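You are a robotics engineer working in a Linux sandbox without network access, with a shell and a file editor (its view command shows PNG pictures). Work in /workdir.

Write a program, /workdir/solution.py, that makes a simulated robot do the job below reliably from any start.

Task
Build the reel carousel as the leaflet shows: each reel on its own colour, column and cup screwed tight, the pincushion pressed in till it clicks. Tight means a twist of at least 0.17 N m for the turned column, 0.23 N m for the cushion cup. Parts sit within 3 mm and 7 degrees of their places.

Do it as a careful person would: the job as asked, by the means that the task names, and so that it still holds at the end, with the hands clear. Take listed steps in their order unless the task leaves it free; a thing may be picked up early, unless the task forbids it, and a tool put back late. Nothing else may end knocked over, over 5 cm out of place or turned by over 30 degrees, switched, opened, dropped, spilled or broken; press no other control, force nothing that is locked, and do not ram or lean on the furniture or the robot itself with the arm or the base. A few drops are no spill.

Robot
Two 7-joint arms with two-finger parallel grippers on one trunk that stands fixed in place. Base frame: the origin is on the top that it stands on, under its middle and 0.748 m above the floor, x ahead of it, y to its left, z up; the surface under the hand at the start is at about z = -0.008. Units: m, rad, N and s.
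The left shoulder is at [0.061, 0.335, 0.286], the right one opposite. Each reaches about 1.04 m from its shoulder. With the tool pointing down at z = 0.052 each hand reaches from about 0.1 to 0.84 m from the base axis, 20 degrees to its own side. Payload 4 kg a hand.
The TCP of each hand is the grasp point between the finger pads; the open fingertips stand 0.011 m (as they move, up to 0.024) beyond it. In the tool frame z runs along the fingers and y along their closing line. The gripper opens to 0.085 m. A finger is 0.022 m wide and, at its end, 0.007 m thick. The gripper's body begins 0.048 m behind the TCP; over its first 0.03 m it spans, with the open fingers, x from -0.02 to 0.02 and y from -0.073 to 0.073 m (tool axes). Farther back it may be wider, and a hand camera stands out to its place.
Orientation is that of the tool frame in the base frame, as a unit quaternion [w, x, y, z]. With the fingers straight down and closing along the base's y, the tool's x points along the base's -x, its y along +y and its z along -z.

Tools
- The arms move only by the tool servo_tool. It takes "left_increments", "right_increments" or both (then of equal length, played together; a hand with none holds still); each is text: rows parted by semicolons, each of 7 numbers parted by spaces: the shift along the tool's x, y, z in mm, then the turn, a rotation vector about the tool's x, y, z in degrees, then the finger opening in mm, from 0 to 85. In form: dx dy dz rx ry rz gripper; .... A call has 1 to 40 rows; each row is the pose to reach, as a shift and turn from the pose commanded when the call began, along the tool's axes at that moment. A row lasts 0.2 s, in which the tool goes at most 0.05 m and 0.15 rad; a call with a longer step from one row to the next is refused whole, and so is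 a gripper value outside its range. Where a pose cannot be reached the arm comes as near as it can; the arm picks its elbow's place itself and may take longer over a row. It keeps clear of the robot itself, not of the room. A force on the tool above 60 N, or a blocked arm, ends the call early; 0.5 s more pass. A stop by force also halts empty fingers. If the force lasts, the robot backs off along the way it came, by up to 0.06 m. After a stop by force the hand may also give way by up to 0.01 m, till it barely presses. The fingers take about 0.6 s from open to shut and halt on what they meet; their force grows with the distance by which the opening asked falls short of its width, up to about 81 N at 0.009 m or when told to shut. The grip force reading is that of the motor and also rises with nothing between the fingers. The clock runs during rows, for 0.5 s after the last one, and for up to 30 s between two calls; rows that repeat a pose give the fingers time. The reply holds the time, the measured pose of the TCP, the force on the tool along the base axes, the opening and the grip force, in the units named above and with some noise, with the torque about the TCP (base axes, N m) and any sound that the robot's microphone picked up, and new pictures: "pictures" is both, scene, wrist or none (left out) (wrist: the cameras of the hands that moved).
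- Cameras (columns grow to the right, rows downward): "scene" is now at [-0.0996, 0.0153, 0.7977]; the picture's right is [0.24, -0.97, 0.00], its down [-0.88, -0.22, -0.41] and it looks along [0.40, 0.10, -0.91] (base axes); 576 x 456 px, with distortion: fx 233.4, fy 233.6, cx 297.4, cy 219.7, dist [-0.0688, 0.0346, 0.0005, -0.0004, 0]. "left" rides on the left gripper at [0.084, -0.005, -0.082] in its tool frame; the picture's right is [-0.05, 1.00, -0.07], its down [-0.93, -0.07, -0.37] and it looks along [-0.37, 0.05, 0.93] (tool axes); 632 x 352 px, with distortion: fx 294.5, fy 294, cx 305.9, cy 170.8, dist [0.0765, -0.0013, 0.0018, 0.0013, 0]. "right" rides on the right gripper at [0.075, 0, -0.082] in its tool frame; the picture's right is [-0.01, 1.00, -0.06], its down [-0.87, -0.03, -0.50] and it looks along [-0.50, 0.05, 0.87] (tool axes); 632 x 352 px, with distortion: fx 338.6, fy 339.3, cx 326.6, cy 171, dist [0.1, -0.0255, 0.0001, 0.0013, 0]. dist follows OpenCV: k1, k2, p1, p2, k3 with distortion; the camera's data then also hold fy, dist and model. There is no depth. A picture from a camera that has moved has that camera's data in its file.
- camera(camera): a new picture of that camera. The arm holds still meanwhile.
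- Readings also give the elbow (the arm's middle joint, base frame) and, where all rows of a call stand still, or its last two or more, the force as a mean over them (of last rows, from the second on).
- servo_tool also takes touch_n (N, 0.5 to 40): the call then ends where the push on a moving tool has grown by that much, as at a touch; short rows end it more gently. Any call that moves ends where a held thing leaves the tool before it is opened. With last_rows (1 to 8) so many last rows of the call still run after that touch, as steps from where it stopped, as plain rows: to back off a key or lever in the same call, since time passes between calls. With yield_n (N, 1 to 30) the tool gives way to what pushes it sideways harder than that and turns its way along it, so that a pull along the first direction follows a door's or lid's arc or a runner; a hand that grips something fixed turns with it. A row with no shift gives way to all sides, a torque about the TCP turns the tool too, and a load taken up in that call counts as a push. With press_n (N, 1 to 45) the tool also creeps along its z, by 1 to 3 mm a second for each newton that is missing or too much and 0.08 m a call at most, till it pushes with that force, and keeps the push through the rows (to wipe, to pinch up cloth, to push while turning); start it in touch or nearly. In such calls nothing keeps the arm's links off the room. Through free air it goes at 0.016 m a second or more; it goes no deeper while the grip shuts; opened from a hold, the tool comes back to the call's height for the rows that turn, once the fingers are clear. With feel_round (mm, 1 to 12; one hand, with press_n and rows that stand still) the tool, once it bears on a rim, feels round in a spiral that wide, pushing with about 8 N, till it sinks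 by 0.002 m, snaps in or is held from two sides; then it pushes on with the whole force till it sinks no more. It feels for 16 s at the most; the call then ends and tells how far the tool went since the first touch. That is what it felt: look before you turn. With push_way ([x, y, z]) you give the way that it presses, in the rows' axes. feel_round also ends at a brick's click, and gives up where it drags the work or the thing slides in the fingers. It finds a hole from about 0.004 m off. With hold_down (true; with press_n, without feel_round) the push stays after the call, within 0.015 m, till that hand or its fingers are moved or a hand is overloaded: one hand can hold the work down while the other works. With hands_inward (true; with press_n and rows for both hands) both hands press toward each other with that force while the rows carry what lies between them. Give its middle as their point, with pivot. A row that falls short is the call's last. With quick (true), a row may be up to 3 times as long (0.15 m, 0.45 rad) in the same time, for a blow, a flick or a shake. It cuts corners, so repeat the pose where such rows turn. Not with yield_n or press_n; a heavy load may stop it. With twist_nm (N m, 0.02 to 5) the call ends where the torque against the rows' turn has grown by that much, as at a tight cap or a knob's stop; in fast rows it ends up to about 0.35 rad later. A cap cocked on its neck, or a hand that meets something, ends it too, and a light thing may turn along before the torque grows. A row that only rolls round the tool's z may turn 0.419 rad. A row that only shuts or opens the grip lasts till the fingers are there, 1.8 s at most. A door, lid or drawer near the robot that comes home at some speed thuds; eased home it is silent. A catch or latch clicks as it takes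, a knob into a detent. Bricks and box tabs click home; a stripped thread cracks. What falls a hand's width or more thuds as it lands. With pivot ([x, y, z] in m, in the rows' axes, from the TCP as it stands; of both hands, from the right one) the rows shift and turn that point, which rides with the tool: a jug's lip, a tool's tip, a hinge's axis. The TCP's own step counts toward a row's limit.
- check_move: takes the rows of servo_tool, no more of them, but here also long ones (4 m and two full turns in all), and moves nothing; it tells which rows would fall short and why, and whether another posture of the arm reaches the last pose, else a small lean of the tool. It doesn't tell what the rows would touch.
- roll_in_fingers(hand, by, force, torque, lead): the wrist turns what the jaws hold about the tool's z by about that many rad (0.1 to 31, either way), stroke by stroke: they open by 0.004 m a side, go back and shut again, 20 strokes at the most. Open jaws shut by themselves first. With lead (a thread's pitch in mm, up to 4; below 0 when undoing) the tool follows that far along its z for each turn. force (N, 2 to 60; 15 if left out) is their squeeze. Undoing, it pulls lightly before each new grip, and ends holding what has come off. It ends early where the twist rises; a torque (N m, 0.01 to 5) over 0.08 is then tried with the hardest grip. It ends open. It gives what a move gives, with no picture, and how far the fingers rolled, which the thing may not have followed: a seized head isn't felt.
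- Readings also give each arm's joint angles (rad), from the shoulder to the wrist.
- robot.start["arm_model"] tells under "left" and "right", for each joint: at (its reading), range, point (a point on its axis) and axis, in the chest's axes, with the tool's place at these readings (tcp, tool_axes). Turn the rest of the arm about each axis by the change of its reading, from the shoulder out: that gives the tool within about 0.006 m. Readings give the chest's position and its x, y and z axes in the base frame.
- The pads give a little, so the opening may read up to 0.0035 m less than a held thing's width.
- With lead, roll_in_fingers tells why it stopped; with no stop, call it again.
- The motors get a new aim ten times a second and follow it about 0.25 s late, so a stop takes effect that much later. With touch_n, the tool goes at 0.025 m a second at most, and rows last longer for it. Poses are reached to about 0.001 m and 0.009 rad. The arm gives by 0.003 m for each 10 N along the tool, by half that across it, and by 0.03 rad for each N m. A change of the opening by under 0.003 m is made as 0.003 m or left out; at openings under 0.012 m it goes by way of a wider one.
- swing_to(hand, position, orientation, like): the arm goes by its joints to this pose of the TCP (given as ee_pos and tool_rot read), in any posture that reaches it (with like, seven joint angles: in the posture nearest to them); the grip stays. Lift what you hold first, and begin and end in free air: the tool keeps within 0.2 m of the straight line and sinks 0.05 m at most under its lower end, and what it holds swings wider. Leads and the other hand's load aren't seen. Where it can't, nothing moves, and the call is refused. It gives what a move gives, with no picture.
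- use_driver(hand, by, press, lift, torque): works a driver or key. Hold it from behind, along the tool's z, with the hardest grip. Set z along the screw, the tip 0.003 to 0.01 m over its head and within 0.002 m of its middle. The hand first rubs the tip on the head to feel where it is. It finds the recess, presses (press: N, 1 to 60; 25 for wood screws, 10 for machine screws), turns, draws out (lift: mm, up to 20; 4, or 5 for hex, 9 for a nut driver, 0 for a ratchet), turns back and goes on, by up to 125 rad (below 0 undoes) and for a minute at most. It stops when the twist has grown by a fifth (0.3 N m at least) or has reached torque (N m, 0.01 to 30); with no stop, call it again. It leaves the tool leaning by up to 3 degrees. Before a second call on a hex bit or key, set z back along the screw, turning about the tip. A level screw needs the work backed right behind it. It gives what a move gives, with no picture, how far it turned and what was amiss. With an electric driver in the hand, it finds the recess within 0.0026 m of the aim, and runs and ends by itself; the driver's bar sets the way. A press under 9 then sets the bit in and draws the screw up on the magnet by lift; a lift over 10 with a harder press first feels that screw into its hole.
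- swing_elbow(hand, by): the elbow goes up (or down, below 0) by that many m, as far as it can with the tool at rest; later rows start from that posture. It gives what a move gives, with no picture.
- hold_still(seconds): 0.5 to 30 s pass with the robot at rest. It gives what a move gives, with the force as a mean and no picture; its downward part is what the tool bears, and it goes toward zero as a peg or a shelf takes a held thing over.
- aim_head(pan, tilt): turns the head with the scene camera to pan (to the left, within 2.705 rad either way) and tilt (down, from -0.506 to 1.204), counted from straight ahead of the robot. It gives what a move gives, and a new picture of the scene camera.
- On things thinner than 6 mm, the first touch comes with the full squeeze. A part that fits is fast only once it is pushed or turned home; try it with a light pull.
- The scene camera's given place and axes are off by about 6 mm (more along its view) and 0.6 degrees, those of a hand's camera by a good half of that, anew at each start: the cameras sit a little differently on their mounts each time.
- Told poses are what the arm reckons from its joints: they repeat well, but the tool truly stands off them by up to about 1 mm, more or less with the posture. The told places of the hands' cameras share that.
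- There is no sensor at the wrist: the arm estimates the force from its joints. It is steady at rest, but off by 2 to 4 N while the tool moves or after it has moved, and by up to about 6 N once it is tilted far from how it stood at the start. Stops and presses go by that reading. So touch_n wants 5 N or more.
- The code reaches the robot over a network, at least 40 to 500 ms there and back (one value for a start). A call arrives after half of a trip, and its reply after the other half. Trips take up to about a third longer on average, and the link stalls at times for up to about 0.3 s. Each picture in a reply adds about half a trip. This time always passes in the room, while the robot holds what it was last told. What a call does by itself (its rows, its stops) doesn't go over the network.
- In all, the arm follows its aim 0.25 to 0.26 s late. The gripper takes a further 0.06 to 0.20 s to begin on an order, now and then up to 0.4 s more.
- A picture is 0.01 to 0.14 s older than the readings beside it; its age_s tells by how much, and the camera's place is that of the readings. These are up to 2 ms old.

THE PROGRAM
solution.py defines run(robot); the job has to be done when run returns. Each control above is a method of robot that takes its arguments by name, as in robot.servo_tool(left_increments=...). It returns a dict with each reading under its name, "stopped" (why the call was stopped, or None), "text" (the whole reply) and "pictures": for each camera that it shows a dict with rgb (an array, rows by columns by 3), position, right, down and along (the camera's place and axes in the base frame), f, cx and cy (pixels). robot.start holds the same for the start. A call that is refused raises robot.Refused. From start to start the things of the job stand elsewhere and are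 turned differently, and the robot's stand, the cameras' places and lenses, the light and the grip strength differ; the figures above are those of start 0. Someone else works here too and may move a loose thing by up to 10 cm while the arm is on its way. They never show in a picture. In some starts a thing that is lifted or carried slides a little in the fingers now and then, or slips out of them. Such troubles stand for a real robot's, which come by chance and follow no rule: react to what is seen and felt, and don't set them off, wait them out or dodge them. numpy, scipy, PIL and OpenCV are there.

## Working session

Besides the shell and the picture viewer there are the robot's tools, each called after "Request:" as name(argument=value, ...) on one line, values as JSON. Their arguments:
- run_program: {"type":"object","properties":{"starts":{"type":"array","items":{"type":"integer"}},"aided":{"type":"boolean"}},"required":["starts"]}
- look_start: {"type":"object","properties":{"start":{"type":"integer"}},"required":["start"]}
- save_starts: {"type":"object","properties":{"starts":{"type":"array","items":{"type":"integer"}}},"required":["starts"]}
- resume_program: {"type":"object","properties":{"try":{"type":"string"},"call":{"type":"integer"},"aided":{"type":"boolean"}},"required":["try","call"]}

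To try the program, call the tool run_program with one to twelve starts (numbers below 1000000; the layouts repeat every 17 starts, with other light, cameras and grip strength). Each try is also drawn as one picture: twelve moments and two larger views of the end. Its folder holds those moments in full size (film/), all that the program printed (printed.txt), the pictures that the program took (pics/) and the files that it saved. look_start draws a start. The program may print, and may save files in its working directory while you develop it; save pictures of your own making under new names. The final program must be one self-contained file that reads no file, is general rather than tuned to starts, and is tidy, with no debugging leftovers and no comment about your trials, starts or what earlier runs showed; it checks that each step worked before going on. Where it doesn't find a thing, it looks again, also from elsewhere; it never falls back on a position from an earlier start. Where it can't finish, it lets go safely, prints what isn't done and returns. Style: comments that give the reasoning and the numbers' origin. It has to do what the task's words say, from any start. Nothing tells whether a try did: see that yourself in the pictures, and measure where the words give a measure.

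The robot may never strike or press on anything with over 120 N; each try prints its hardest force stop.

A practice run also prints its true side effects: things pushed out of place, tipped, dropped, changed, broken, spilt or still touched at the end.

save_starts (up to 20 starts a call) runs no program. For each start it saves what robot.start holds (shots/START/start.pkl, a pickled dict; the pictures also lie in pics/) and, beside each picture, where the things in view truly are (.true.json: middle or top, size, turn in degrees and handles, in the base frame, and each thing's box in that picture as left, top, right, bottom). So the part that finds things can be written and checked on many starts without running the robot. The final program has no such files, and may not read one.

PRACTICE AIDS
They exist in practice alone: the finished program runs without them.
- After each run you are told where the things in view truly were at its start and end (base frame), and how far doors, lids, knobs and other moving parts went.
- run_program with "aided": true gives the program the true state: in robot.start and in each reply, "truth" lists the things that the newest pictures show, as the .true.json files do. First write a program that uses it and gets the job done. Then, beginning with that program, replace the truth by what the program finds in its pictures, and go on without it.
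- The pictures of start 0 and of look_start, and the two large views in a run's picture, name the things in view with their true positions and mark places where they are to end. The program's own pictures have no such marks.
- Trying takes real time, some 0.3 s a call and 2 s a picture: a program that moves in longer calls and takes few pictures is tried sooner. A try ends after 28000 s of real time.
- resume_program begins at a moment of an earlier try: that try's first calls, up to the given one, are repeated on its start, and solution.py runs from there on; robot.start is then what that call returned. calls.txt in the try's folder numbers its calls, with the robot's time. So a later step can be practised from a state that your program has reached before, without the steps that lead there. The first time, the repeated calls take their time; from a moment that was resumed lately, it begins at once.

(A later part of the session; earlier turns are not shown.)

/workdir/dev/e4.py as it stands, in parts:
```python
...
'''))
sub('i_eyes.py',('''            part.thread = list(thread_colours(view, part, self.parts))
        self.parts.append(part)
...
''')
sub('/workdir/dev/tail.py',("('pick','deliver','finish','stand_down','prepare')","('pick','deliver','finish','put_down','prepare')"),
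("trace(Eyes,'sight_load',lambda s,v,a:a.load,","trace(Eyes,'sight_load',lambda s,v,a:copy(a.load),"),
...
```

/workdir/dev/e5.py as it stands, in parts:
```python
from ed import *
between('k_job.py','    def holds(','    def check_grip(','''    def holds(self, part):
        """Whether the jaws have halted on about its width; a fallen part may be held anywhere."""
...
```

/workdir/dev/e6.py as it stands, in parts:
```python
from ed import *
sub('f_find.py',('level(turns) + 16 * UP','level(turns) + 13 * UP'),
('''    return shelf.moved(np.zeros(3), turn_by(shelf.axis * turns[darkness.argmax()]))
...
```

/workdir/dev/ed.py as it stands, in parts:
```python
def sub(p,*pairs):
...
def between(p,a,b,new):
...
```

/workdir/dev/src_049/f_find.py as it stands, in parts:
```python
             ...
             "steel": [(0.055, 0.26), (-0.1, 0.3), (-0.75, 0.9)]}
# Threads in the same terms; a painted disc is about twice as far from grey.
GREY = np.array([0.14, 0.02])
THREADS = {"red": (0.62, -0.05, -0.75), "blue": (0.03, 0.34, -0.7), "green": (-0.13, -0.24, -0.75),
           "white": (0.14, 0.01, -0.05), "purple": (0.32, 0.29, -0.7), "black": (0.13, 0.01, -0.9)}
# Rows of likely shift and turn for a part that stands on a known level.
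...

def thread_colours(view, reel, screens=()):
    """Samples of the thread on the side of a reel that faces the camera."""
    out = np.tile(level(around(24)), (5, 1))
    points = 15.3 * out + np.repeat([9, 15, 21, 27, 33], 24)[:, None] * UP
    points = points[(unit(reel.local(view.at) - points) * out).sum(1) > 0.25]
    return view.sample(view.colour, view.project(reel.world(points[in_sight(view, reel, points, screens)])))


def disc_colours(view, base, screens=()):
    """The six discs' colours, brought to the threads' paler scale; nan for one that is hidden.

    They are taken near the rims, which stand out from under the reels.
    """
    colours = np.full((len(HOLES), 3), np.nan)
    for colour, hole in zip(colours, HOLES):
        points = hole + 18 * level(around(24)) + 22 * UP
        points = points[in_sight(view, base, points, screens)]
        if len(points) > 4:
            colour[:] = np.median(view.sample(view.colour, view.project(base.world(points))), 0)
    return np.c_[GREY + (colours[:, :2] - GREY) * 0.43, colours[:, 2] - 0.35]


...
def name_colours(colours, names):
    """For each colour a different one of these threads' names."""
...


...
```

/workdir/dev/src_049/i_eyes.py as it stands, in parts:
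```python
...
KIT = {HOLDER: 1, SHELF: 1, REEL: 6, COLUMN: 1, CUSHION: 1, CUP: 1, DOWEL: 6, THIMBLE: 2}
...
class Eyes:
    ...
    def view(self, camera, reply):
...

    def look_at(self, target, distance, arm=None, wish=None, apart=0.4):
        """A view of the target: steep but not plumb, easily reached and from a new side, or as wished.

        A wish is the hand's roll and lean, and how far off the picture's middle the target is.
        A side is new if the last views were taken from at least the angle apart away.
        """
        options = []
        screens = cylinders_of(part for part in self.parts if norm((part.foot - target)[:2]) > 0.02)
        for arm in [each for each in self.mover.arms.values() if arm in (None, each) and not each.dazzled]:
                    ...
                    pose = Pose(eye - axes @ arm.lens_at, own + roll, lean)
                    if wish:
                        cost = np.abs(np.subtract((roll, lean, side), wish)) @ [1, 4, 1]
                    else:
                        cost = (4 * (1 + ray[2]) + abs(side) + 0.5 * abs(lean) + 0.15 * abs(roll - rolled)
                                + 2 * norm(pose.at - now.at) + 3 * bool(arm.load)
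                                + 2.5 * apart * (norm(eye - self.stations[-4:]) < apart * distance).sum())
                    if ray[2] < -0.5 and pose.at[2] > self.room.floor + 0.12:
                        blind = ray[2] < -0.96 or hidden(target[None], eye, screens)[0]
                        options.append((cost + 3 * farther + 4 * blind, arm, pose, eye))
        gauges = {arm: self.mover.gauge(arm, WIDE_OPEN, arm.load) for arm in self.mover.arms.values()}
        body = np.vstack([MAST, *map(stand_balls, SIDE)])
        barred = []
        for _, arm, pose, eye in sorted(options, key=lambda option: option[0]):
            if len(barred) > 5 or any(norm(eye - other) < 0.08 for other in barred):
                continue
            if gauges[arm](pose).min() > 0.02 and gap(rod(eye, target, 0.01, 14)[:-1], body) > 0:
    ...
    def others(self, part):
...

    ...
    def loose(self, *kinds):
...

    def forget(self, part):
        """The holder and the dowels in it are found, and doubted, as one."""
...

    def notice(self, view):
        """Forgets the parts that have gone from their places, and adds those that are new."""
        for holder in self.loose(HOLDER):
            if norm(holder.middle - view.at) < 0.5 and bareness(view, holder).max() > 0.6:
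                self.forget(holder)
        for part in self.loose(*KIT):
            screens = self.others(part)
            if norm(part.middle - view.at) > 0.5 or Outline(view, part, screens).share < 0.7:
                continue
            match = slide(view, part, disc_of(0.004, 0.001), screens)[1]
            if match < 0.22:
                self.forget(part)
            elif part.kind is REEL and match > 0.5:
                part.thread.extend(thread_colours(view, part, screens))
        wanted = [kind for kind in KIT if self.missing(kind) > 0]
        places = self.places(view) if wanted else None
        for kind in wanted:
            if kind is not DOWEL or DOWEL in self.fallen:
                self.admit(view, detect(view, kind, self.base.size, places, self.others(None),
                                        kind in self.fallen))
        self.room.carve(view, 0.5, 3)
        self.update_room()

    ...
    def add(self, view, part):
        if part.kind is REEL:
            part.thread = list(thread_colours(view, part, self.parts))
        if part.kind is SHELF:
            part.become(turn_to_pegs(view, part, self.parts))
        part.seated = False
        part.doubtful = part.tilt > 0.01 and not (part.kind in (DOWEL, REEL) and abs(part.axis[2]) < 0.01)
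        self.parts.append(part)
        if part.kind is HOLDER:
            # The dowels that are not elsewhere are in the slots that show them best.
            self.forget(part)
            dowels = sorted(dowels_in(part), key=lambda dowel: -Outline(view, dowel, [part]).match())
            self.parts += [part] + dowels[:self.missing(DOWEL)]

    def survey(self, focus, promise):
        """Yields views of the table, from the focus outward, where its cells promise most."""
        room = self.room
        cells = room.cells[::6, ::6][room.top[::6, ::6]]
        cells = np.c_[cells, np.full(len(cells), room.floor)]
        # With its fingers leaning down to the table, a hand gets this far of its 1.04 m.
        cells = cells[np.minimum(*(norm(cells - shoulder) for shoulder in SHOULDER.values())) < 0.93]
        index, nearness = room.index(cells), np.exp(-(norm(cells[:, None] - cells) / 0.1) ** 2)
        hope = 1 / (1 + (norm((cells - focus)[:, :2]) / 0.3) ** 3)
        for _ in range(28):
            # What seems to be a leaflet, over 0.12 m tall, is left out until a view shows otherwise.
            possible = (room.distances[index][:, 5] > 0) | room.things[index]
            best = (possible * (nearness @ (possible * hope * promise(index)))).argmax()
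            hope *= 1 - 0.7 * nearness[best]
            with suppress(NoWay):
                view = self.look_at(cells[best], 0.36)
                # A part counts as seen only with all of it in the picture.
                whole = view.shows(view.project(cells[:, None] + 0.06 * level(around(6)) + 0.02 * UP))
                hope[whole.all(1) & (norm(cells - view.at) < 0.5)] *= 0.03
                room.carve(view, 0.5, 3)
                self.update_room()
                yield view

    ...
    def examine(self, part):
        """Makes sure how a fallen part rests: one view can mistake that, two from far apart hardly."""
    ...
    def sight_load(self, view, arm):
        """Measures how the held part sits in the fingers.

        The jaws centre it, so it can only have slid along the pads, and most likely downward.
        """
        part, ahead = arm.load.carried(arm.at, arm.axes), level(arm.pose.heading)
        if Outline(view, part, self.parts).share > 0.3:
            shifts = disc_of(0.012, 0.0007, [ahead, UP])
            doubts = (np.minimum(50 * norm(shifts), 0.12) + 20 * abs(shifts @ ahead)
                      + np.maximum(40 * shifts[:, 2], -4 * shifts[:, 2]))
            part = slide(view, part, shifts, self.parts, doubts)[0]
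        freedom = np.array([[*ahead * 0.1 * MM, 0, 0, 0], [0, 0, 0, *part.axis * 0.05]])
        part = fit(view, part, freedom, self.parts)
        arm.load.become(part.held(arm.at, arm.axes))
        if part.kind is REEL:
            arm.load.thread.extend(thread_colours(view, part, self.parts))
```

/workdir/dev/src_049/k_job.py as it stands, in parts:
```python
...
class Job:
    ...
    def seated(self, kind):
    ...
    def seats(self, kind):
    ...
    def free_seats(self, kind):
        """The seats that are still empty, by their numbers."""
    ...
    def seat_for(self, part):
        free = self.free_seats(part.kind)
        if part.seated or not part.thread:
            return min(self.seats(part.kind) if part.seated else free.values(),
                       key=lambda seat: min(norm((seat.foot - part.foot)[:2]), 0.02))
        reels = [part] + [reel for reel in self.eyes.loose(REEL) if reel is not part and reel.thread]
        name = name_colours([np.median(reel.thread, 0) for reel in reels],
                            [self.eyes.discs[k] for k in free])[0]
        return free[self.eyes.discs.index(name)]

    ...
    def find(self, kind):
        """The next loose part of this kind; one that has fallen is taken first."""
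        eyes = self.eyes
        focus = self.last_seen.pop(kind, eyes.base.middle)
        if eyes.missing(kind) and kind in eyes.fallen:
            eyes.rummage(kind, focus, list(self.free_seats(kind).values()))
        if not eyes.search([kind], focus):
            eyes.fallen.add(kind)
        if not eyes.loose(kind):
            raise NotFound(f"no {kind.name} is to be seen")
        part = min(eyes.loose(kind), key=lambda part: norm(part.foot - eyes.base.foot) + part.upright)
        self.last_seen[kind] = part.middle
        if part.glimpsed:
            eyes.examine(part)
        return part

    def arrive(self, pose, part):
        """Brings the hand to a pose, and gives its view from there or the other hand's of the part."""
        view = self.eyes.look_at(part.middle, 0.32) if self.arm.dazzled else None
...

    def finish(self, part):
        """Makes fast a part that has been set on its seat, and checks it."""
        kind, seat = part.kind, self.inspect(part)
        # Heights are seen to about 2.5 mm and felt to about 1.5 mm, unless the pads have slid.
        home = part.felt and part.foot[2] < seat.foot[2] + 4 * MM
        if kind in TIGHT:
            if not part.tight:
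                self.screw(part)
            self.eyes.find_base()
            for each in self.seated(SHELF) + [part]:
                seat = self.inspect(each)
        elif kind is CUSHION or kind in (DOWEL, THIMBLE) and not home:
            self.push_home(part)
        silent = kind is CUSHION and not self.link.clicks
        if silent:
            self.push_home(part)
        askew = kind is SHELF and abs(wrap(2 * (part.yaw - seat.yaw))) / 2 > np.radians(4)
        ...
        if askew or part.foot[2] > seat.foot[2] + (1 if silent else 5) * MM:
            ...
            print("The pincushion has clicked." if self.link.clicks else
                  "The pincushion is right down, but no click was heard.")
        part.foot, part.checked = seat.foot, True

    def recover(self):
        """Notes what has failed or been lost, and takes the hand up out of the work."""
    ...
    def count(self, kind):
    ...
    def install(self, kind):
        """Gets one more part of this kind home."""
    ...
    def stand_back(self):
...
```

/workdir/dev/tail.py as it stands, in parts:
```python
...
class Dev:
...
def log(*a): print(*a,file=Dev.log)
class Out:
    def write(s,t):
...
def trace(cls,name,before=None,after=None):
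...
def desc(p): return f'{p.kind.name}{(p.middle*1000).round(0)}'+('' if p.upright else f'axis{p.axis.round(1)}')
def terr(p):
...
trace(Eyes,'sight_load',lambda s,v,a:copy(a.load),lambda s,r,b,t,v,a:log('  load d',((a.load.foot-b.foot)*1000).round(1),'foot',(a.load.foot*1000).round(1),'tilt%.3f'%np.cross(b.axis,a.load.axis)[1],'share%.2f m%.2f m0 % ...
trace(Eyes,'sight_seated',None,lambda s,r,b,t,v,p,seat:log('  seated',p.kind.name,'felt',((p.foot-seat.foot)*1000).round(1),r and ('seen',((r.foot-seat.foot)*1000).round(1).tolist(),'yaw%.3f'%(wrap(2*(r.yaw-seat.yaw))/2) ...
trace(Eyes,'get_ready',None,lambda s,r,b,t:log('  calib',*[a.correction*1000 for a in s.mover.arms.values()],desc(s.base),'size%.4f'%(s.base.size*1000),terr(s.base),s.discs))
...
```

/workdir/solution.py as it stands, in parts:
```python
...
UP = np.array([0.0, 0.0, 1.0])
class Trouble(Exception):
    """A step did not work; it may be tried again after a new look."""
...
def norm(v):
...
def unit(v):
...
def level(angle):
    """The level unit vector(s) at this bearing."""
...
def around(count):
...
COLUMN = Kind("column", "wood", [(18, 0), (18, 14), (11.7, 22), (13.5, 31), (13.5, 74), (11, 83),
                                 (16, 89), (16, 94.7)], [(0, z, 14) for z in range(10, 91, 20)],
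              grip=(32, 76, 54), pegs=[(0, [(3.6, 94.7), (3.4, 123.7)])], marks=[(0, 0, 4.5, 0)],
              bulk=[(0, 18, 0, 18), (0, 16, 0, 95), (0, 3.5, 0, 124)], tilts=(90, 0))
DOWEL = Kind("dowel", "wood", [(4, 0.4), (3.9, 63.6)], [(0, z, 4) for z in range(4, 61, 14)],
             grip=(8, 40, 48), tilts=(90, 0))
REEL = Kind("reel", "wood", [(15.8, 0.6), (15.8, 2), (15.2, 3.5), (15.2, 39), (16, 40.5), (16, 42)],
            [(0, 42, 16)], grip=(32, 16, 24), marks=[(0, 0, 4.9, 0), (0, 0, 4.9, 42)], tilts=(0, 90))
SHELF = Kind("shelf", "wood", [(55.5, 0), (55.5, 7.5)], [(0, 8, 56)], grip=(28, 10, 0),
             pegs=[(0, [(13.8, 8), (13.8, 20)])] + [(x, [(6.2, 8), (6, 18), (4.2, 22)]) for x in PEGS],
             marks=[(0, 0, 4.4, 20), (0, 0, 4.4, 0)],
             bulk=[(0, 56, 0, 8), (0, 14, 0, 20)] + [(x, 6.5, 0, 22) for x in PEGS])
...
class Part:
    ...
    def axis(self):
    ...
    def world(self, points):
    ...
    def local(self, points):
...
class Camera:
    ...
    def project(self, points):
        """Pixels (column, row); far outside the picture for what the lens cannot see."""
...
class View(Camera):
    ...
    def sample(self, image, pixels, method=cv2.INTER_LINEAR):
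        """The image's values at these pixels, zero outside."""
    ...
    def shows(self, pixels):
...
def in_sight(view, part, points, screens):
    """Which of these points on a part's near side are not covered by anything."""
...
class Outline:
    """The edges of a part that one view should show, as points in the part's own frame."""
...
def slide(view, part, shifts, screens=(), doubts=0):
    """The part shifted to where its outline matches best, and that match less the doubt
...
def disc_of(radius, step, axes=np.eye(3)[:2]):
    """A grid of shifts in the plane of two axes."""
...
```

```bash
cd /workdir/dev && cat > e1.py <<'E'
from ed import *
sub('f_find.py',
("""# Threads in the same terms; a painted disc is about twice as far from grey.
GREY = np.array([0.14, 0.02])
""","""# Threads in the same terms, seen at a slant of 0.6; a painted disc is about twice as far from grey.
GREY = np.array([0.14, 0.02, -0.1])
"""),
('"white": (0.14, 0.01, -0.05)','"white": GREY'),
("np.c_[GREY + (colours[:, :2] - GREY) * 0.43, colours[:, 2] - 0.35]","GREY + (colours - GREY) * [0.43, 0.43, 1] - [0, 0, 0.35]"))
between('f_find.py',"def thread_colours(","def disc_colours(",'''def read_thread(view, reel, screens):
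    """A list with the thread's colour and the view's slant; empty if too little thread shows.

    The slant is the sine of the view's angle to the reel's axis. Seen along the axis every
    thread shines grey, and its colour deepens in step with the slant.
    """
    out = np.tile(level(around(24)), (5, 1))
    points = 15.3 * out + np.repeat([9, 15, 21, 27, 33], 24)[:, None] * UP
    points = points[(unit(reel.local(view.at) - points) * out).sum(1) > 0.25]
    points = points[in_sight(view, reel, points, screens)]
    if len(points) < 5:
        return []
    colour = np.median(view.sample(view.colour, view.project(reel.world(points))), 0)
    slant = norm(np.cross(reel.axis, unit(view.at - reel.middle)))
    return [(GREY + (colour - GREY) * 0.6 / slant, slant)]


def thread_colour(reel):
    colours, slants = zip(*reel.thread)
    return np.average(colours, 0, np.power(slants, 4))


def seen_side_on(reel):
    """Only from over 40 degrees off the axis is black in a bright spot darker than white in shade."""
    return any(slant > 0.66 for _, slant in reel.thread)


''')
sub('i_eyes.py',
("wish=None, apart=0.4):","wish=None, apart=0.4, steepest=0.96):"),
("ray[2] < -0.96 or hidden","ray[2] < -steepest or hidden"),
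("""            match = slide(view, part, disc_of(0.004, 0.001), screens)[1]
            if match < 0.22:
                self.forget(part)
            elif part.kind is REEL and match > 0.5:
                part.thread.extend(thread_colours(view, part, screens))
""","""            if slide(view, part, disc_of(0.004, 0.001), screens)[1] < 0.22:
                self.forget(part)
        self.read_threads(view, self.loose(REEL))
"""),
("list(thread_colours(view, part, self.parts))","read_thread(view, part, self.parts)"),
("extend(thread_colours(view, part, self.parts))","extend(read_thread(view, part, self.parts))"),
("""    def survey(self""",'''    def read_threads(self, view, reels):
        for reel in reels:
            screens = self.others(reel)
            if norm(reel.middle - view.at) < 0.5 and Outline(view, reel, screens).share > 0.7:
                seen, match = slide(view, reel, disc_of(0.004, 0.001), screens)
                if match > 0.5:
                    reel.thread.extend(read_thread(view, seen, screens))

    def study(self, reels):
        """Gets a low view of each reel whose colour has only been seen from above."""
        for reel in reels * 2:
            if not seen_side_on(reel):
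                with suppress(NoWay):
                    self.read_threads(self.look_at(reel.middle, 0.28, steepest=0.72), reels)

    def survey(self'''))
sub('k_job.py',
("np.median(reel.thread, 0) for reel in reels]","thread_colour(reel) for reel in reels]"),
("""            eyes.examine(part)
        return part
""","""            eyes.examine(part)
        if kind is REEL:
            eyes.study(eyes.loose(REEL))
        return part
"""),
("""    def finish(self, part):""",'''    def check_colours(self):
        """Reads the threads anew, now that all stand in one light; reels that were mixed up come off."""
        reels, feet = self.seated(REEL), np.array([seat.foot for seat in self.seats(REEL)])
        for reel in reels:
            reel.thread = []
        self.eyes.study(reels)
        reels = list(filter(seen_side_on, reels))
        discs = [self.eyes.discs[norm(feet - reel.foot).argmin()] for reel in reels]
        names = name_colours([thread_colour(reel) for reel in reels], discs) if reels else []
        for reel, name, disc in zip(reels, names, discs):
            if name != disc:
                reel.seated, reel.checked, reel.doubtful = False, False, True
        if names != discs:
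            raise Trouble("some reels are not on their own colours")

    def finish(self, part):'''),
("""                  "The pincushion is right down, but no click was heard.")
""","""                  "The pincushion is right down, but no click was heard.")
        if kind is REEL and not self.free_seats(REEL) and not self.seated(SHELF):
            self.check_colours()
"""))
sub('/workdir/dev/tail.py',("(np.median(p.thread,0),s.discs","(thread_colour(p),s.discs"))
open('/workdir/dev/tail.py','a').write('''
trace(Eyes,'study',lambda s,r:Dev.n,lambda s,r,b,t,reels:b!=Dev.n and log('  study',[(desc(p),terr(p).split()[-1:],len(p.thread),p.thread and '%.2f %s'%(max(x[1] for x in p.thread),thread_colour(p))) for p in reels]))
''')
E
python3 e1.py && cat > x15.py <<'E'
def experiment(j):
    real=name_colours; G=globals(); flip={'white':'black','black':'white'}
    check=Job.check_colours
    def checked(s):
        G['name_colours']=real; log('CHECK'); check(s); log('CHECK OK')
    Job.check_colours=checked
    for kind in (COLUMN,DOWEL,REEL):
        if kind is REEL: G['name_colours']=lambda c,names:[flip.get(n,n) for n in real(c,[flip.get(n,n) for n in names])]
        while j.count(kind)<KIT[kind]: j.install(kind)
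    j.stand_back()
E
cd .. && dev/mk.sh - dev/x15.py && grep -n "thread_colours" solution.py; awk 'length>110' dev/src/*.py; sed -n '/def seat_for/,/def press/p' dev/src/k_job.py
```

```text
    def seat_for(self, part):
        free = self.free_seats(part.kind)
        if part.seated or not part.thread:
            return min(self.seats(part.kind) if part.seated else free.values(),
                       key=lambda seat: min(norm((seat.foot - part.foot)[:2]), 0.02))
        reels = [part] + [reel for reel in self.eyes.loose(REEL) if reel is not part and reel.thread]
        name = name_colours([thread_colour(reel) for reel in reels],
                            [self.eyes.discs[k] for k in free])[0]
        return free[self.eyes.discs.index(name)]

    def press(self, force, rows=6, **options):
```

Request:
run_program(starts=[1014,1017,1015,144,226,1013], aided=true)

```text
start 1014: the program ran to its end; ended at 984 s after 485 calls; force stops 0; side effects: none; picture: runs/050_start1014/film.png
truly, at the start (base frame, m): carousel base middle [0.338, 0.082, 0.009], turned -96.0 degrees; red cotton reel middle [0.579, -0.199, 0.012], turned -179.0 degrees; reel dowel middle [0.197, 0.413, 0.028], turned 32.0 degrees; blue cotton reel middle [0.347, -0.14, 0.012], turned -130.0 degrees; green cotton reel middle [0.389, -0.079, 0.012], turned 108.0 degrees; white cotton reel middle [0.623, -0.139, 0.012], turned 109.0 degrees; purple cotton reel middle [0.301, -0.248, 0.012], turned 74.0 degrees; black cotton reel middle [0.17, -0.001, 0.012], turned -2.0 degrees; thimble shelf middle [0.35, 0.312, 0.003], turned 116.0 degrees; steel thimble middle [0.347, -0.293, 0.004], turned -62.0 degrees; steel thimble middle [0.47, -0.056, 0.004], turned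 121.0 degrees; turned column middle [0.0, 0.181, 0.008], turned -135.0 degrees; cushion cup middle [0.157, -0.301, 0.005], turned 138.0 degrees; red pincushion middle [0.528, -0.132, 0.009], turned 95.0 degrees; sail cross middle [0.48, -0.389, 0.039], turned -68.0 degrees; leaflet middle [0.57, 0.144, 0.126], turned -75.0 degrees
truly, at the end (base frame, m): carousel base middle [0.34, 0.084, 0.009], turned -101.0 degrees; reel dowel middle [0.387, 0.042, 0.028], turned 52.0 degrees; red cotton reel middle [0.328, 0.023, 0.033], turned 77.0 degrees; reel dowel middle [0.327, 0.023, 0.028], turned 62.0 degrees; blue cotton reel middle [0.386, 0.042, 0.033], turned 110.0 degrees; reel dowel middle [0.28, 0.064, 0.028], turned -134.0 degrees; green cotton reel middle [0.399, 0.104, 0.033], turned 110.0 degrees; reel dowel middle [0.292, 0.126, 0.028], turned -179.0 degrees; white cotton reel middle [0.352, 0.146, 0.033], turned -125.0 degrees; reel dowel middle [0.352, 0.146, 0.028], turned -4.0 degrees; purple cotton reel middle [0.292, 0.125, 0.033], turned -38.0 degrees; black cotton reel middle [0.28, 0.064, 0.033], turned -18.0 degrees; thimble shelf middle [0.35, 0.312, 0.003], turned 116.0 degrees; steel thimble middle [0.347, -0.293, 0.004], turned -62.0 degrees; steel thimble middle [0.47, -0.056, 0.004], turned 121.0 degrees; turned column middle [0.34, 0.084, 0.072], turned 174.0 degrees

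start 1017: the program ran to its end; ended at 944 s after 506 calls; force stops 0; side effects: none; picture: runs/050_start1017/film.png
truly, at the start (base frame, m): carousel base middle [0.176, 0.527, 0.008], turned -72.0 degrees; reel dowel middle [0.165, 0.981, 0.029], turned -125.0 degrees; red cotton reel middle [0.339, 0.502, 0.012], turned 9.0 degrees; reel dowel middle [0.178, 0.943, 0.029], turned 120.0 degrees; blue cotton reel middle [0.392, 0.433, 0.012], turned -26.0 degrees; reel dowel middle [0.192, 0.905, 0.029], turned 120.0 degrees; green cotton reel middle [0.259, 0.311, 0.012], turned 11.0 degrees; reel dowel middle [0.206, 0.867, 0.029], turned 3.0 degrees; white cotton reel middle [0.319, 0.324, 0.012], turned 168.0 degrees; reel dowel middle [0.219, 0.829, 0.029], turned 145.0 degrees; purple cotton reel middle [0.307, 0.779, 0.012], turned 81.0 degrees; reel dowel middle [0.233, 0.791, 0.029], turned -84.0 degrees; black cotton reel middle [0.34, 0.413, 0.012], turned 66.0 degrees; thimble shelf middle [0.455, 1.001, 0.002], turned -23.0 degrees; steel thimble middle [0.478, 0.271, 0.003], turned -109.0 degrees; steel thimble middle [0.453, 0.384, 0.003], turned 35.0 degrees
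truly, at the end (base frame, m): carousel base middle [0.177, 0.526, 0.008], turned -86.0 degrees; reel dowel middle [0.237, 0.496, 0.029], turned -95.0 degrees; red cotton reel middle [0.182, 0.459, 0.034], turned -36.0 degrees; reel dowel middle [0.182, 0.459, 0.029], turned -75.0 degrees; blue cotton reel middle [0.237, 0.496, 0.034], turned -55.0 degrees; reel dowel middle [0.122, 0.488, 0.029], turned -105.0 degrees; green cotton reel middle [0.233, 0.563, 0.034], turned 56.0 degrees; reel dowel middle [0.117, 0.555, 0.029], turned 20.0 degrees; white cotton reel middle [0.173, 0.593, 0.034], turned -101.0 degrees; reel dowel middle [0.173, 0.592, 0.029], turned 130.0 degrees; purple cotton reel middle [0.117, 0.554, 0.034], turned 51.0 degrees; reel dowel middle [0.233, 0.563, 0.029], turned 144.0 degrees; black cotton reel middle [0.123, 0.488, 0.034], turned 141.0 degrees; thimble shelf middle [0.455, 1.001, 0.002], turned -23.0 degrees; steel thimble middle [0.478, 0.271, 0.003], turned -109.0 degrees; steel thimble middle [0.453, 0.384, 0.003], turned 35.0 degrees

start 1015: the program ran to its end; ended at 1000 s after 499 calls; force stops 0; side effects: none; picture: runs/050_start1015/film.png
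truly, at the start (base frame, m): carousel base middle [0.291, 0.045, 0.01], turned -100.0 degrees; red cotton reel middle [0.148, -0.019, 0.014], turned 124.0 degrees; blue cotton reel middle [0.213, -0.211, 0.014], turned -104.0 degrees; green cotton reel middle [0.153, -0.248, 0.014], turned -6.0 degrees; reel dowel middle [0.181, 0.366, 0.031], turned -122.0 degrees; white cotton reel middle [0.138, -0.107, 0.014], turned -178.0 degrees; reel dowel middle [0.18, 0.327, 0.031], turned -23.0 degrees; purple cotton reel middle [0.063, -0.245, 0.014], turned -74.0 degrees; reel dowel middle [0.178, 0.289, 0.031], turned -144.0 degrees; black cotton reel middle [0.303, -0.314, 0.014], turned 168.0 degrees; thimble shelf middle [0.278, 0.284, 0.005], turned 157.0 degrees; steel thimble middle [0.31, -0.235, 0.006], turned 119.0 degrees; steel thimble middle [0.1, 0.022, 0.006], turned 42.0 degrees; turned column middle [0.445, 0.34, 0.01], turned -110.0 degrees; cushion cup middle [0.391, -0.089, 0.007], turned -162.0 degrees; red pincushion middle [0.315, -0.131, 0.011], turned -21.0 degrees
truly, at the end (base frame, m): carousel base middle [0.291, 0.046, 0.01], turned -99.0 degrees; red cotton reel middle [0.28, -0.017, 0.036], turned 125.0 degrees; blue cotton reel middle [0.34, 0.006, 0.036], turned -119.0 degrees; reel dowel middle [0.231, 0.023, 0.031], turned 26.0 degrees; green cotton reel middle [0.35, 0.068, 0.036], turned -5.0 degrees; white cotton reel middle [0.302, 0.109, 0.036], turned -75.0 degrees; purple cotton reel middle [0.242, 0.086, 0.036], turned 91.0 degrees; black cotton reel middle [0.232, 0.024, 0.036], turned 124.0 degrees; thimble shelf middle [0.278, 0.284, 0.005], turned 157.0 degrees; steel thimble middle [0.31, -0.235, 0.006], turned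 119.0 degrees; steel thimble middle [0.1, 0.022, 0.006], turned 42.0 degrees; turned column middle [0.291, 0.046, 0.075], turned 48.0 degrees; cushion cup middle [0.391, -0.089, 0.007], turned -162.0 degrees; red pincushion middle [0.315, -0.131, 0.011], turned -21.0 degrees

start 144: the program ran to its end; ended at 1001 s after 503 calls; force stops 0; side effects: none; picture: runs/050_start144/film.png
truly, at the start (base frame, m): carousel base middle [0.228, 0.152, 0.007], turned -67.0 degrees; reel dowel middle [0.314, 0.533, 0.027], turned 95.0 degrees; red cotton reel middle [0.438, -0.003, 0.011], turned 93.0 degrees; reel dowel middle [0.292, 0.502, 0.027], turned -33.0 degrees; blue cotton reel middle [0.491, -0.159, 0.011], turned -166.0 degrees; reel dowel middle [0.269, 0.47, 0.027], turned -160.0 degrees; green cotton reel middle [0.458, -0.053, 0.011], turned 135.0 degrees; white cotton reel middle [0.458, 0.055, 0.011], turned 161.0 degrees; purple cotton reel middle [0.398, 0.1, 0.011], turned 5.0 degrees; black cotton reel middle [0.463, -0.23, 0.011], turned 172.0 degrees; thimble shelf middle [0.493, 0.542, 0.001], turned 79.0 degrees; steel thimble middle [0.273, -0.08, 0.002], turned -161.0 degrees; steel thimble middle [0.316, -0.137, 0.002], turned 147.0 degrees; turned column middle [0.431, 0.304, 0.007], turned 57.0 degrees; cushion cup middle [0.237, -0.228, 0.003], turned -172.0 degrees; red pincushion middle [0.407, -0.151, 0.008], turned 155.0 degrees
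truly, at the end (base frame, m): carousel base middle [0.228, 0.152, 0.007], turned -75.0 degrees; reel dowel middle [0.29, 0.135, 0.027], turned -25.0 degrees; red cotton reel middle [0.245, 0.091, 0.032], turned 64.0 degrees; reel dowel middle [0.245, 0.09, 0.027], turned 133.0 degrees; blue cotton reel middle [0.29, 0.136, 0.032], turned 150.0 degrees; reel dowel middle [0.183, 0.107, 0.027], turned 80.0 degrees; green cotton reel middle [0.273, 0.197, 0.032], turned 150.0 degrees; white cotton reel middle [0.212, 0.215, 0.032], turned 101.0 degrees; purple cotton reel middle [0.167, 0.17, 0.032], turned -145.0 degrees; reel dowel middle [0.274, 0.198, 0.027], turned 19.0 degrees; black cotton reel middle [0.184, 0.108, 0.032], turned -23.0 degrees; thimble shelf middle [0.493, 0.542, 0.001], turned 79.0 degrees; steel thimble middle [0.273, -0.08, 0.002], turned -161.0 degrees; steel thimble middle [0.316, -0.137, 0.002], turned 147.0 degrees; turned column middle [0.228, 0.152, 0.072], turned -28.0 degrees; cushion cup middle [0.237, -0.228, 0.003], turned -172.0 degrees

start 226: the program ran to its end; ended at 1157 s after 736 calls; force stops 0; side effects: none; picture: runs/050_start226/film.png
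truly, at the start (base frame, m): carousel base middle [0.337, -0.203, 0.016], turned -90.0 degrees; reel dowel middle [0.269, 0.177, 0.038], turned 25.0 degrees; reel dowel middle [0.259, 0.136, 0.038], turned -35.0 degrees; blue cotton reel middle [0.358, -0.368, 0.02], turned 100.0 degrees; reel dowel middle [0.249, 0.095, 0.038], turned -55.0 degrees; green cotton reel middle [0.186, -0.129, 0.02], turned 45.0 degrees; reel dowel middle [0.239, 0.053, 0.038], turned -20.0 degrees; white cotton reel middle [0.231, -0.392, 0.02], turned -89.0 degrees; reel dowel middle [0.229, 0.012, 0.038], turned -124.0 degrees; purple cotton reel middle [0.062, -0.52, 0.02], turned 112.0 degrees; reel dowel middle [0.219, -0.029, 0.038], turned 84.0 degrees; black cotton reel middle [0.159, -0.194, 0.02], turned -75.0 degrees; thimble shelf middle [0.367, 0.003, 0.009], turned 18.0 degrees; steel thimble middle [0.075, -0.243, 0.01], turned -147.0 degrees; steel thimble middle [0.358, -0.566, 0.01], turned -65.0 degrees; turned column middle [0.45, 0.214, 0.016], turned 91.0 degrees
truly, at the end (base frame, m): carousel base middle [0.336, -0.205, 0.016], turned -101.0 degrees; reel dowel middle [0.388, -0.251, 0.038], turned 98.0 degrees; red cotton reel middle [0.323, -0.273, 0.043], turned -65.0 degrees; reel dowel middle [0.323, -0.274, 0.038], turned -83.0 degrees; blue cotton reel middle [0.388, -0.251, 0.043], turned 114.0 degrees; green cotton reel middle [0.401, -0.183, 0.043], turned 43.0 degrees; reel dowel middle [0.283, -0.159, 0.038], turned -36.0 degrees; white cotton reel middle [0.349, -0.137, 0.043], turned -29.0 degrees; reel dowel middle [0.349, -0.136, 0.038], turned 132.0 degrees; purple cotton reel middle [0.283, -0.159, 0.043], turned -68.0 degrees;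 reel dowel middle [0.402, -0.182, 0.038], turned 99.0 degrees; black cotton reel middle [0.27, -0.228, 0.043], turned 30.0 degrees; thimble shelf middle [0.367, 0.003, 0.009], turned 18.0 degrees; steel thimble middle [0.075, -0.243, 0.01], turned -147.0 degrees; steel thimble middle [0.358, -0.566, 0.01], turned -65.0 degrees; turned column middle [0.336, -0.205, 0.087], turned 138.0 degrees

start 1013: the program ran to its end; ended at 1117 s after 541 calls; force stops 0; side effects: none; picture: runs/050_start1013/film.png
truly, at the start (base frame, m): carousel base middle [0.386, 0.103, 0.018], turned 82.0 degrees; red cotton reel middle [0.155, -0.044, 0.022], turned -100.0 degrees; blue cotton reel middle [0.398, -0.06, 0.022], turned 31.0 degrees; green cotton reel middle [0.306, -0.054, 0.022], turned -102.0 degrees; reel dowel middle [0.179, 0.398, 0.04], turned -124.0 degrees; white cotton reel middle [0.369, -0.117, 0.022], turned 125.0 degrees; reel dowel middle [0.171, 0.356, 0.04], turned 21.0 degrees; purple cotton reel middle [0.593, -0.251, 0.022], turned 130.0 degrees; reel dowel middle [0.163, 0.314, 0.04], turned -5.0 degrees; black cotton reel middle [0.313, 0.288, 0.022], turned -159.0 degrees; thimble shelf middle [0.357, 0.429, 0.011], turned 108.0 degrees; steel thimble middle [0.187, 0.175, 0.012], turned -110.0 degrees; steel thimble middle [0.504, -0.102, 0.012], turned -100.0 degrees; turned column middle [0.306, 0.633, 0.017], turned -52.0 degrees; cushion cup middle [0.238, 0.113, 0.013], turned -107.0 degrees; red pincushion middle [0.459, -0.024, 0.018], turned 59.0 degrees
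truly, at the end (base frame, m): carousel base middle [0.387, 0.106, 0.018], turned 84.0 degrees; reel dowel middle [0.444, 0.064, 0.04], turned -111.0 degrees; red cotton reel middle [0.395, 0.176, 0.045], turned 51.0 degrees; reel dowel middle [0.38, 0.036, 0.04], turned -79.0 degrees; blue cotton reel middle [0.331, 0.147, 0.045], turned -45.0 degrees; reel dowel middle [0.322, 0.078, 0.04], turned -160.0 degrees; green cotton reel middle [0.323, 0.078, 0.045], turned -42.0 degrees; reel dowel middle [0.33, 0.148, 0.04], turned 146.0 degrees; white cotton reel middle [0.381, 0.035, 0.045], turned 50.0 degrees; reel dowel middle [0.395, 0.176, 0.04], turned 111.0 degrees; purple cotton reel middle [0.444, 0.064, 0.045], turned -155.0 degrees; black cotton reel middle [0.452, 0.135, 0.045], turned -144.0 degrees; thimble shelf middle [0.357, 0.429, 0.011], turned 108.0 degrees; steel thimble middle [0.187, 0.175, 0.012], turned -110.0 degrees; steel thimble middle [0.504, -0.102, 0.012], turned -100.0 degrees; turned column middle [0.387, 0.106, 0.089], turned -116.0 degrees
```

```bash
cd /workdir && cat dev/src/*.py > solution.py; for d in runs/050_*; do echo "== $d"; grep -a "CHECK\|Trying\|study\|Traceback\|Error\|== END" $d/log.txt | sed 's/reel\[[^]]*\]//g; s/[()'"'"',]//g; s/  */ /g' | cut -c1-260; done
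```

```text
== runs/050_start1013
Trying again: the left hand was stopped on its way: stopped in row 8 left hand: the held thing left the tool; the commanded pose is now the measured one.
CHECK
 study [ [blue] 4 0.80 [-0.02 0.36 -0.71] [green] 3 0.79 [-0.16 -0.27 -0.78] [black] 3 0.83 [ 0.15 -0.05 -0.98] [white] 2 0.70 [ 0.2 -0.06 -0.35] [red] 3 0.87 [ 0.69 -0.01 -0.76] [purple] 4 0.89 [ 0.42 0.27 -0.78]]
Trying again: some reels are not on their own colours.
 study [ [white] 4 0.70 [ 0.18 -0.03 -0.22] [black] 2 0.83 [ 0.09 0.01 -0.97]]
 study [ [white] 2 0.83 [ 0.12 -0.02 -0.12]]
CHECK
 study [ [blue] 4 0.80 [-0.01 0.36 -0.73] [green] 4 0.84 [-0.12 -0.29 -0.8 ] [red] 3 0.87 [ 0.65 -0.04 -0.71] [purple] 4 0.89 [ 0.43 0.26 -0.78] [black] 3 0.77 [ 0.23 -0.06 -1.13] [white] 1 0.84 [ 0.15 -0.07 -0.33]]
CHECK OK
== END #541 t1117 cpu77
== runs/050_start1014
Trying again: the right hand finds no free way.
Trying again: the fingers dont hold the reel.
CHECK
 study [ [green] 3 0.84 [-0.05 -0.26 -1.3 ] [black] 1 0.78 [ 0.18 0.02 -1.2 ] [blue] 3 0.78 [ 0.04 0.3 -1.19] [purple] 2 0.81 [ 0.34 0.26 -1.01] [white] 3 0.75 [ 0.19 -0. -0.38] [red] 3 0.70 [ 0.69 0.09 -0.87]]
Trying again: some reels are not on their own colours.
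 study [ [black] 5 0.92 [ 0.16 0.02 -1.14] [white] 1 0.85 [ 0.15 -0.03 -0.64]]
 study [ [black] 1 0.84 [ 0.13 0.02 -1.07]]
CHECK
 study [ [green] 2 0.76 [-0.08 -0.27 -1.07] [blue] 3 0.69 [ 0.03 0.33 -0.87] [purple] 1 0.74 [ 0.35 0.31 -1.08] [red] 3 0.75 [ 0.69 0.09 -0.86] [white] 1 0.83 [ 0.18 0. -0.44] [black] 2 0.70 [ 0.2 0.02 -1.15]]
CHECK OK
== END #485 t984 cpu83
== runs/050_start1015
 study [ [red] 7 0.88 [ 0.63 0.07 -0.61] [white] 3 0.86 [ 0.12 0.02 -0.12] [black] 2 0.73 [ 0.1 -0.02 -1.04] [blue] 2 0.74 [-0.02 0.33 -0.63] [green] 2 0.81 [-0.13 -0.25 -0.71] [purple] 2 0.88 [ 0.3 0.36 -0.54]]
Trying again: the reel is not where it was.
 study [ [white] 5 0.86 [ 0.11 0.01 -0.16] [black] 3 0.73 [ 0.1 -0.03 -1.09] [blue] 3 0.74 [-0.03 0.31 -0.74] [green] 3 0.81 [-0.13 -0.25 -0.76] [purple] 2 0.88 [ 0.3 0.36 -0.54] [red] 1 0.71 [ 0.6 0.12 -0.85]]
CHECK
 study [ [white] 2 0.71 [ 0.13 -0.02 -0.27] [red] 2 0.80 [ 0.68 0.06 -0.87] [blue] 1 0.72 [ 0.05 0.3 -0.87] [green] 2 0.84 [-0.05 -0.39 -1.09] [black] 1 0.79 [ 0.19 -0.06 -1.22] [purple] 2 0.77 [ 0.3 0.32 -0.81]]
Trying again: some reels are not on their own colours.
 study [ [white] 4 0.71 [ 0.13 -0.01 -0.18] [black] 2 0.71 [ 0.08 0.04 -1.02]]
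 study [ [white] 2 0.72 [ 0.08 -0.02 -0.44]]
CHECK
 study [ [red] 3 0.80 [ 0.7 -0.03 -0.9 ] [blue] 2 0.71 [ 0.04 0.31 -0.76] [green] 2 0.73 [-0.12 -0.23 -0.8 ] [purple] 1 0.77 [ 0.33 0.27 -0.76] [black] 2 0.84 [ 0.17 -0. -1.01] [white] 2 0.81 [ 0.16 -0.01 -0.2 ]]
CHECK OK
== END #499 t1000 cpu70
== runs/050_start1017
Trying again: the reel is not where it was.
 study [ [blue] 11 0.98 [ 0.03 0.25 -0.69] [black] 9 0.93 [ 0.31 0.3 -0.73] [green] 7 0.96 [-0.12 -0.22 -0.65] [white] 7 0.94 [ 0.14 -0.01 -0.11] [black] 1 0.72 [ 0.15 -0.03 -0.82]]
CHECK
 study [ [red] 2 0.81 [ 0.71 -0.02 -0.82] [black] 3 0.72 [ 0.18 -0.03 -0.91] [green] 2 0.78 [-0.07 -0.35 -0.81] [blue] 2 0.84 [ 0.09 0.23 -0.82] [white] 1 0.72 [ 0.2 -0.09 -0.33] [purple] 3 0.77 [ 0.34 0.28 -0.64]]
Trying again: some reels are not on their own colours.
 study [ [white] 4 0.94 [ 0.16 -0.05 -0.22] [black] 2 0.72 [ 0.14 -0.04 -1.07]]
 study [ [white] 2 0.72 [ 0.14 0.01 -0.04]]
CHECK
 study [ [red] 3 0.85 [ 0.68 0.05 -0.68] [green] 3 0.72 [-0.07 -0.24 -0.62] [blue] 4 0.80 [ 0.08 0.26 -0.75] [purple] 3 0.82 [ 0.34 0.27 -0.58] [black] 2 0.72 [ 0.19 0.01 -0.9 ] [white] 2 0.74 [ 0.18 -0. 0.01]]
CHECK OK
== END #506 t944 cpu78
== runs/050_start144
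 study [ [purple] 10 0.76 [ 0.27 0.3 -0.81] [red] 9 0.98 [ 0.54 -0.05 -0.83] [white] 9 0.98 [ 0.1 -0.02 -0.35] [green] 8 0.99 [-0.11 -0.16 -0.76] [black] 4 0.79 [ 0.1 0.02 -0.99] [blue] 3 0.70 [ 0.01 0.34 -0.68]]
CHECK
 study [ [purple] 1 0.71 [ 0.32 0.36 -0.72] [white] 2 0.70 [ 0.15 0.04 -0.14] [red] 4 0.80 [ 0.66 -0.02 -0.79] [green] 1 0.70 [-0.14 -0.19 -0.54] [blue] 3 0.71 [ 0.01 0.35 -0.65] [black] 1 0.79 [ 0.13 0.04 -0.79]]
Trying again: some reels are not on their own colours.
 study [ [white] 4 0.75 [ 0.15 -0. -0.18] [black] 2 0.70 [ 0.08 0.08 -0.83]]
 study [ [white] 2 0.70 [ 0.09 -0.02 -0.4 ]]
CHECK
 study [ [purple] 1 0.70 [ 0.32 0.33 -0.74] [red] 3 0.80 [ 0.66 -0.01 -0.77] [green] 2 0.70 [-0.15 -0.19 -0.56] [blue] 2 0.71 [ 0.02 0.35 -0.62] [black] 1 0.70 [ 0.14 0.07 -0.87] [white] 2 0.79 [ 0.14 0.03 -0.07]]
CHECK OK
== END #503 t1001 cpu71
== runs/050_start226
CHECK
 study [ [blue] 2 0.69 [ 0.01 0.33 -0.7 ] [green] 2 0.69 [-0.16 -0.24 -0.57] [black] 2 0.80 [ 0.13 0.04 -0.67] [white] 1 0.83 [ 0.16 0.01 -0.06] [red] 2 0.79 [ 0.71 0.02 -0.76] [purple] 1 0.78 [ 0.34 0.32 -0.57]]
Trying again: some reels are not on their own colours.
 study [ [black] 6 0.80 [ 0.12 0.06 -0.6 ] [white] 2 0.70 [ 0.16 -0.05 -0.16]]
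 study [ [black] 1 0.77 [ 0.1 -0. -0.98]]
Trying again: the fingers dont hold the reel.
 study [ [black] 2 0.73 [ 0.13 -0.02 -0.97]]
 study [ [black] 2 0.69 [ 0.12 0.07 -0.68]]
CHECK
 study [ [blue] 3 0.80 [ 0.04 0.25 -0.93] [green] 3 0.70 [-0.11 -0.36 -0.88] [red] 1 0.70 [ 0.72 0.07 -0.82] [purple] 3 0.79 [ 0.32 0.28 -0.64] [white] 3 0.69 [ 0.15 -0.05 -0.1 ] [black] 2 0.84 [ 0.19 -0.07 -1.13]]
CHECK OK
== END #736 t1157 cpu86
```

```bash
cd /workdir && cat dev/src/*.py | cmp - solution.py && echo same && wc -l solution.py && python3 -c "import ast;ast.parse(open('solution.py').read());print('ok')" && cat dev/chk.py && ls dev/src
```

```text
same
2383 solution.py
ok
# rows: start | base x y yaw | red blue green white purple black (x y, or - -) | shelf x y yaw | thimbles
import sys,numpy as np
for l in sys.stdin:
    s,b,r,sh,t=[np.array([np.nan if v=='-' else float(v) for v in p.split()]) for p in l.split('|')]
    r=r.reshape(-1,2)-b[:2]; t=t.reshape(-1,2)-sh[:2]; R=np.nanmean(np.hypot(*r.T)); a=np.radians(b[2]+60*np.arange(6))
    e=np.hypot(*(r-R*np.c_[np.cos(a),np.sin(a)]).T); u=R*42/66*np.array([np.cos(np.radians(sh[2])),np.sin(np.radians(sh[2]))])
    print(int(s[0]),'reels max %.1f (%d listed)'%(np.nanmax(e),np.isfinite(e).sum()),'shelf %.1f mm %d deg'%(np.hypot(*(sh[:2]-b[:2])),(sh[2]-b[2]+90)%180-90),'thimbles',[round(min(np.hypot(*(x-u)),np.hypot(*(x+u))),1) for x in t])
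a_head.py
b_robot.py
c_parts.py
d_view.py
e_fit.py
f_find.py
g_room.py
h_arm.py
i_eyes.py
j_plan.py
k_job.py
```

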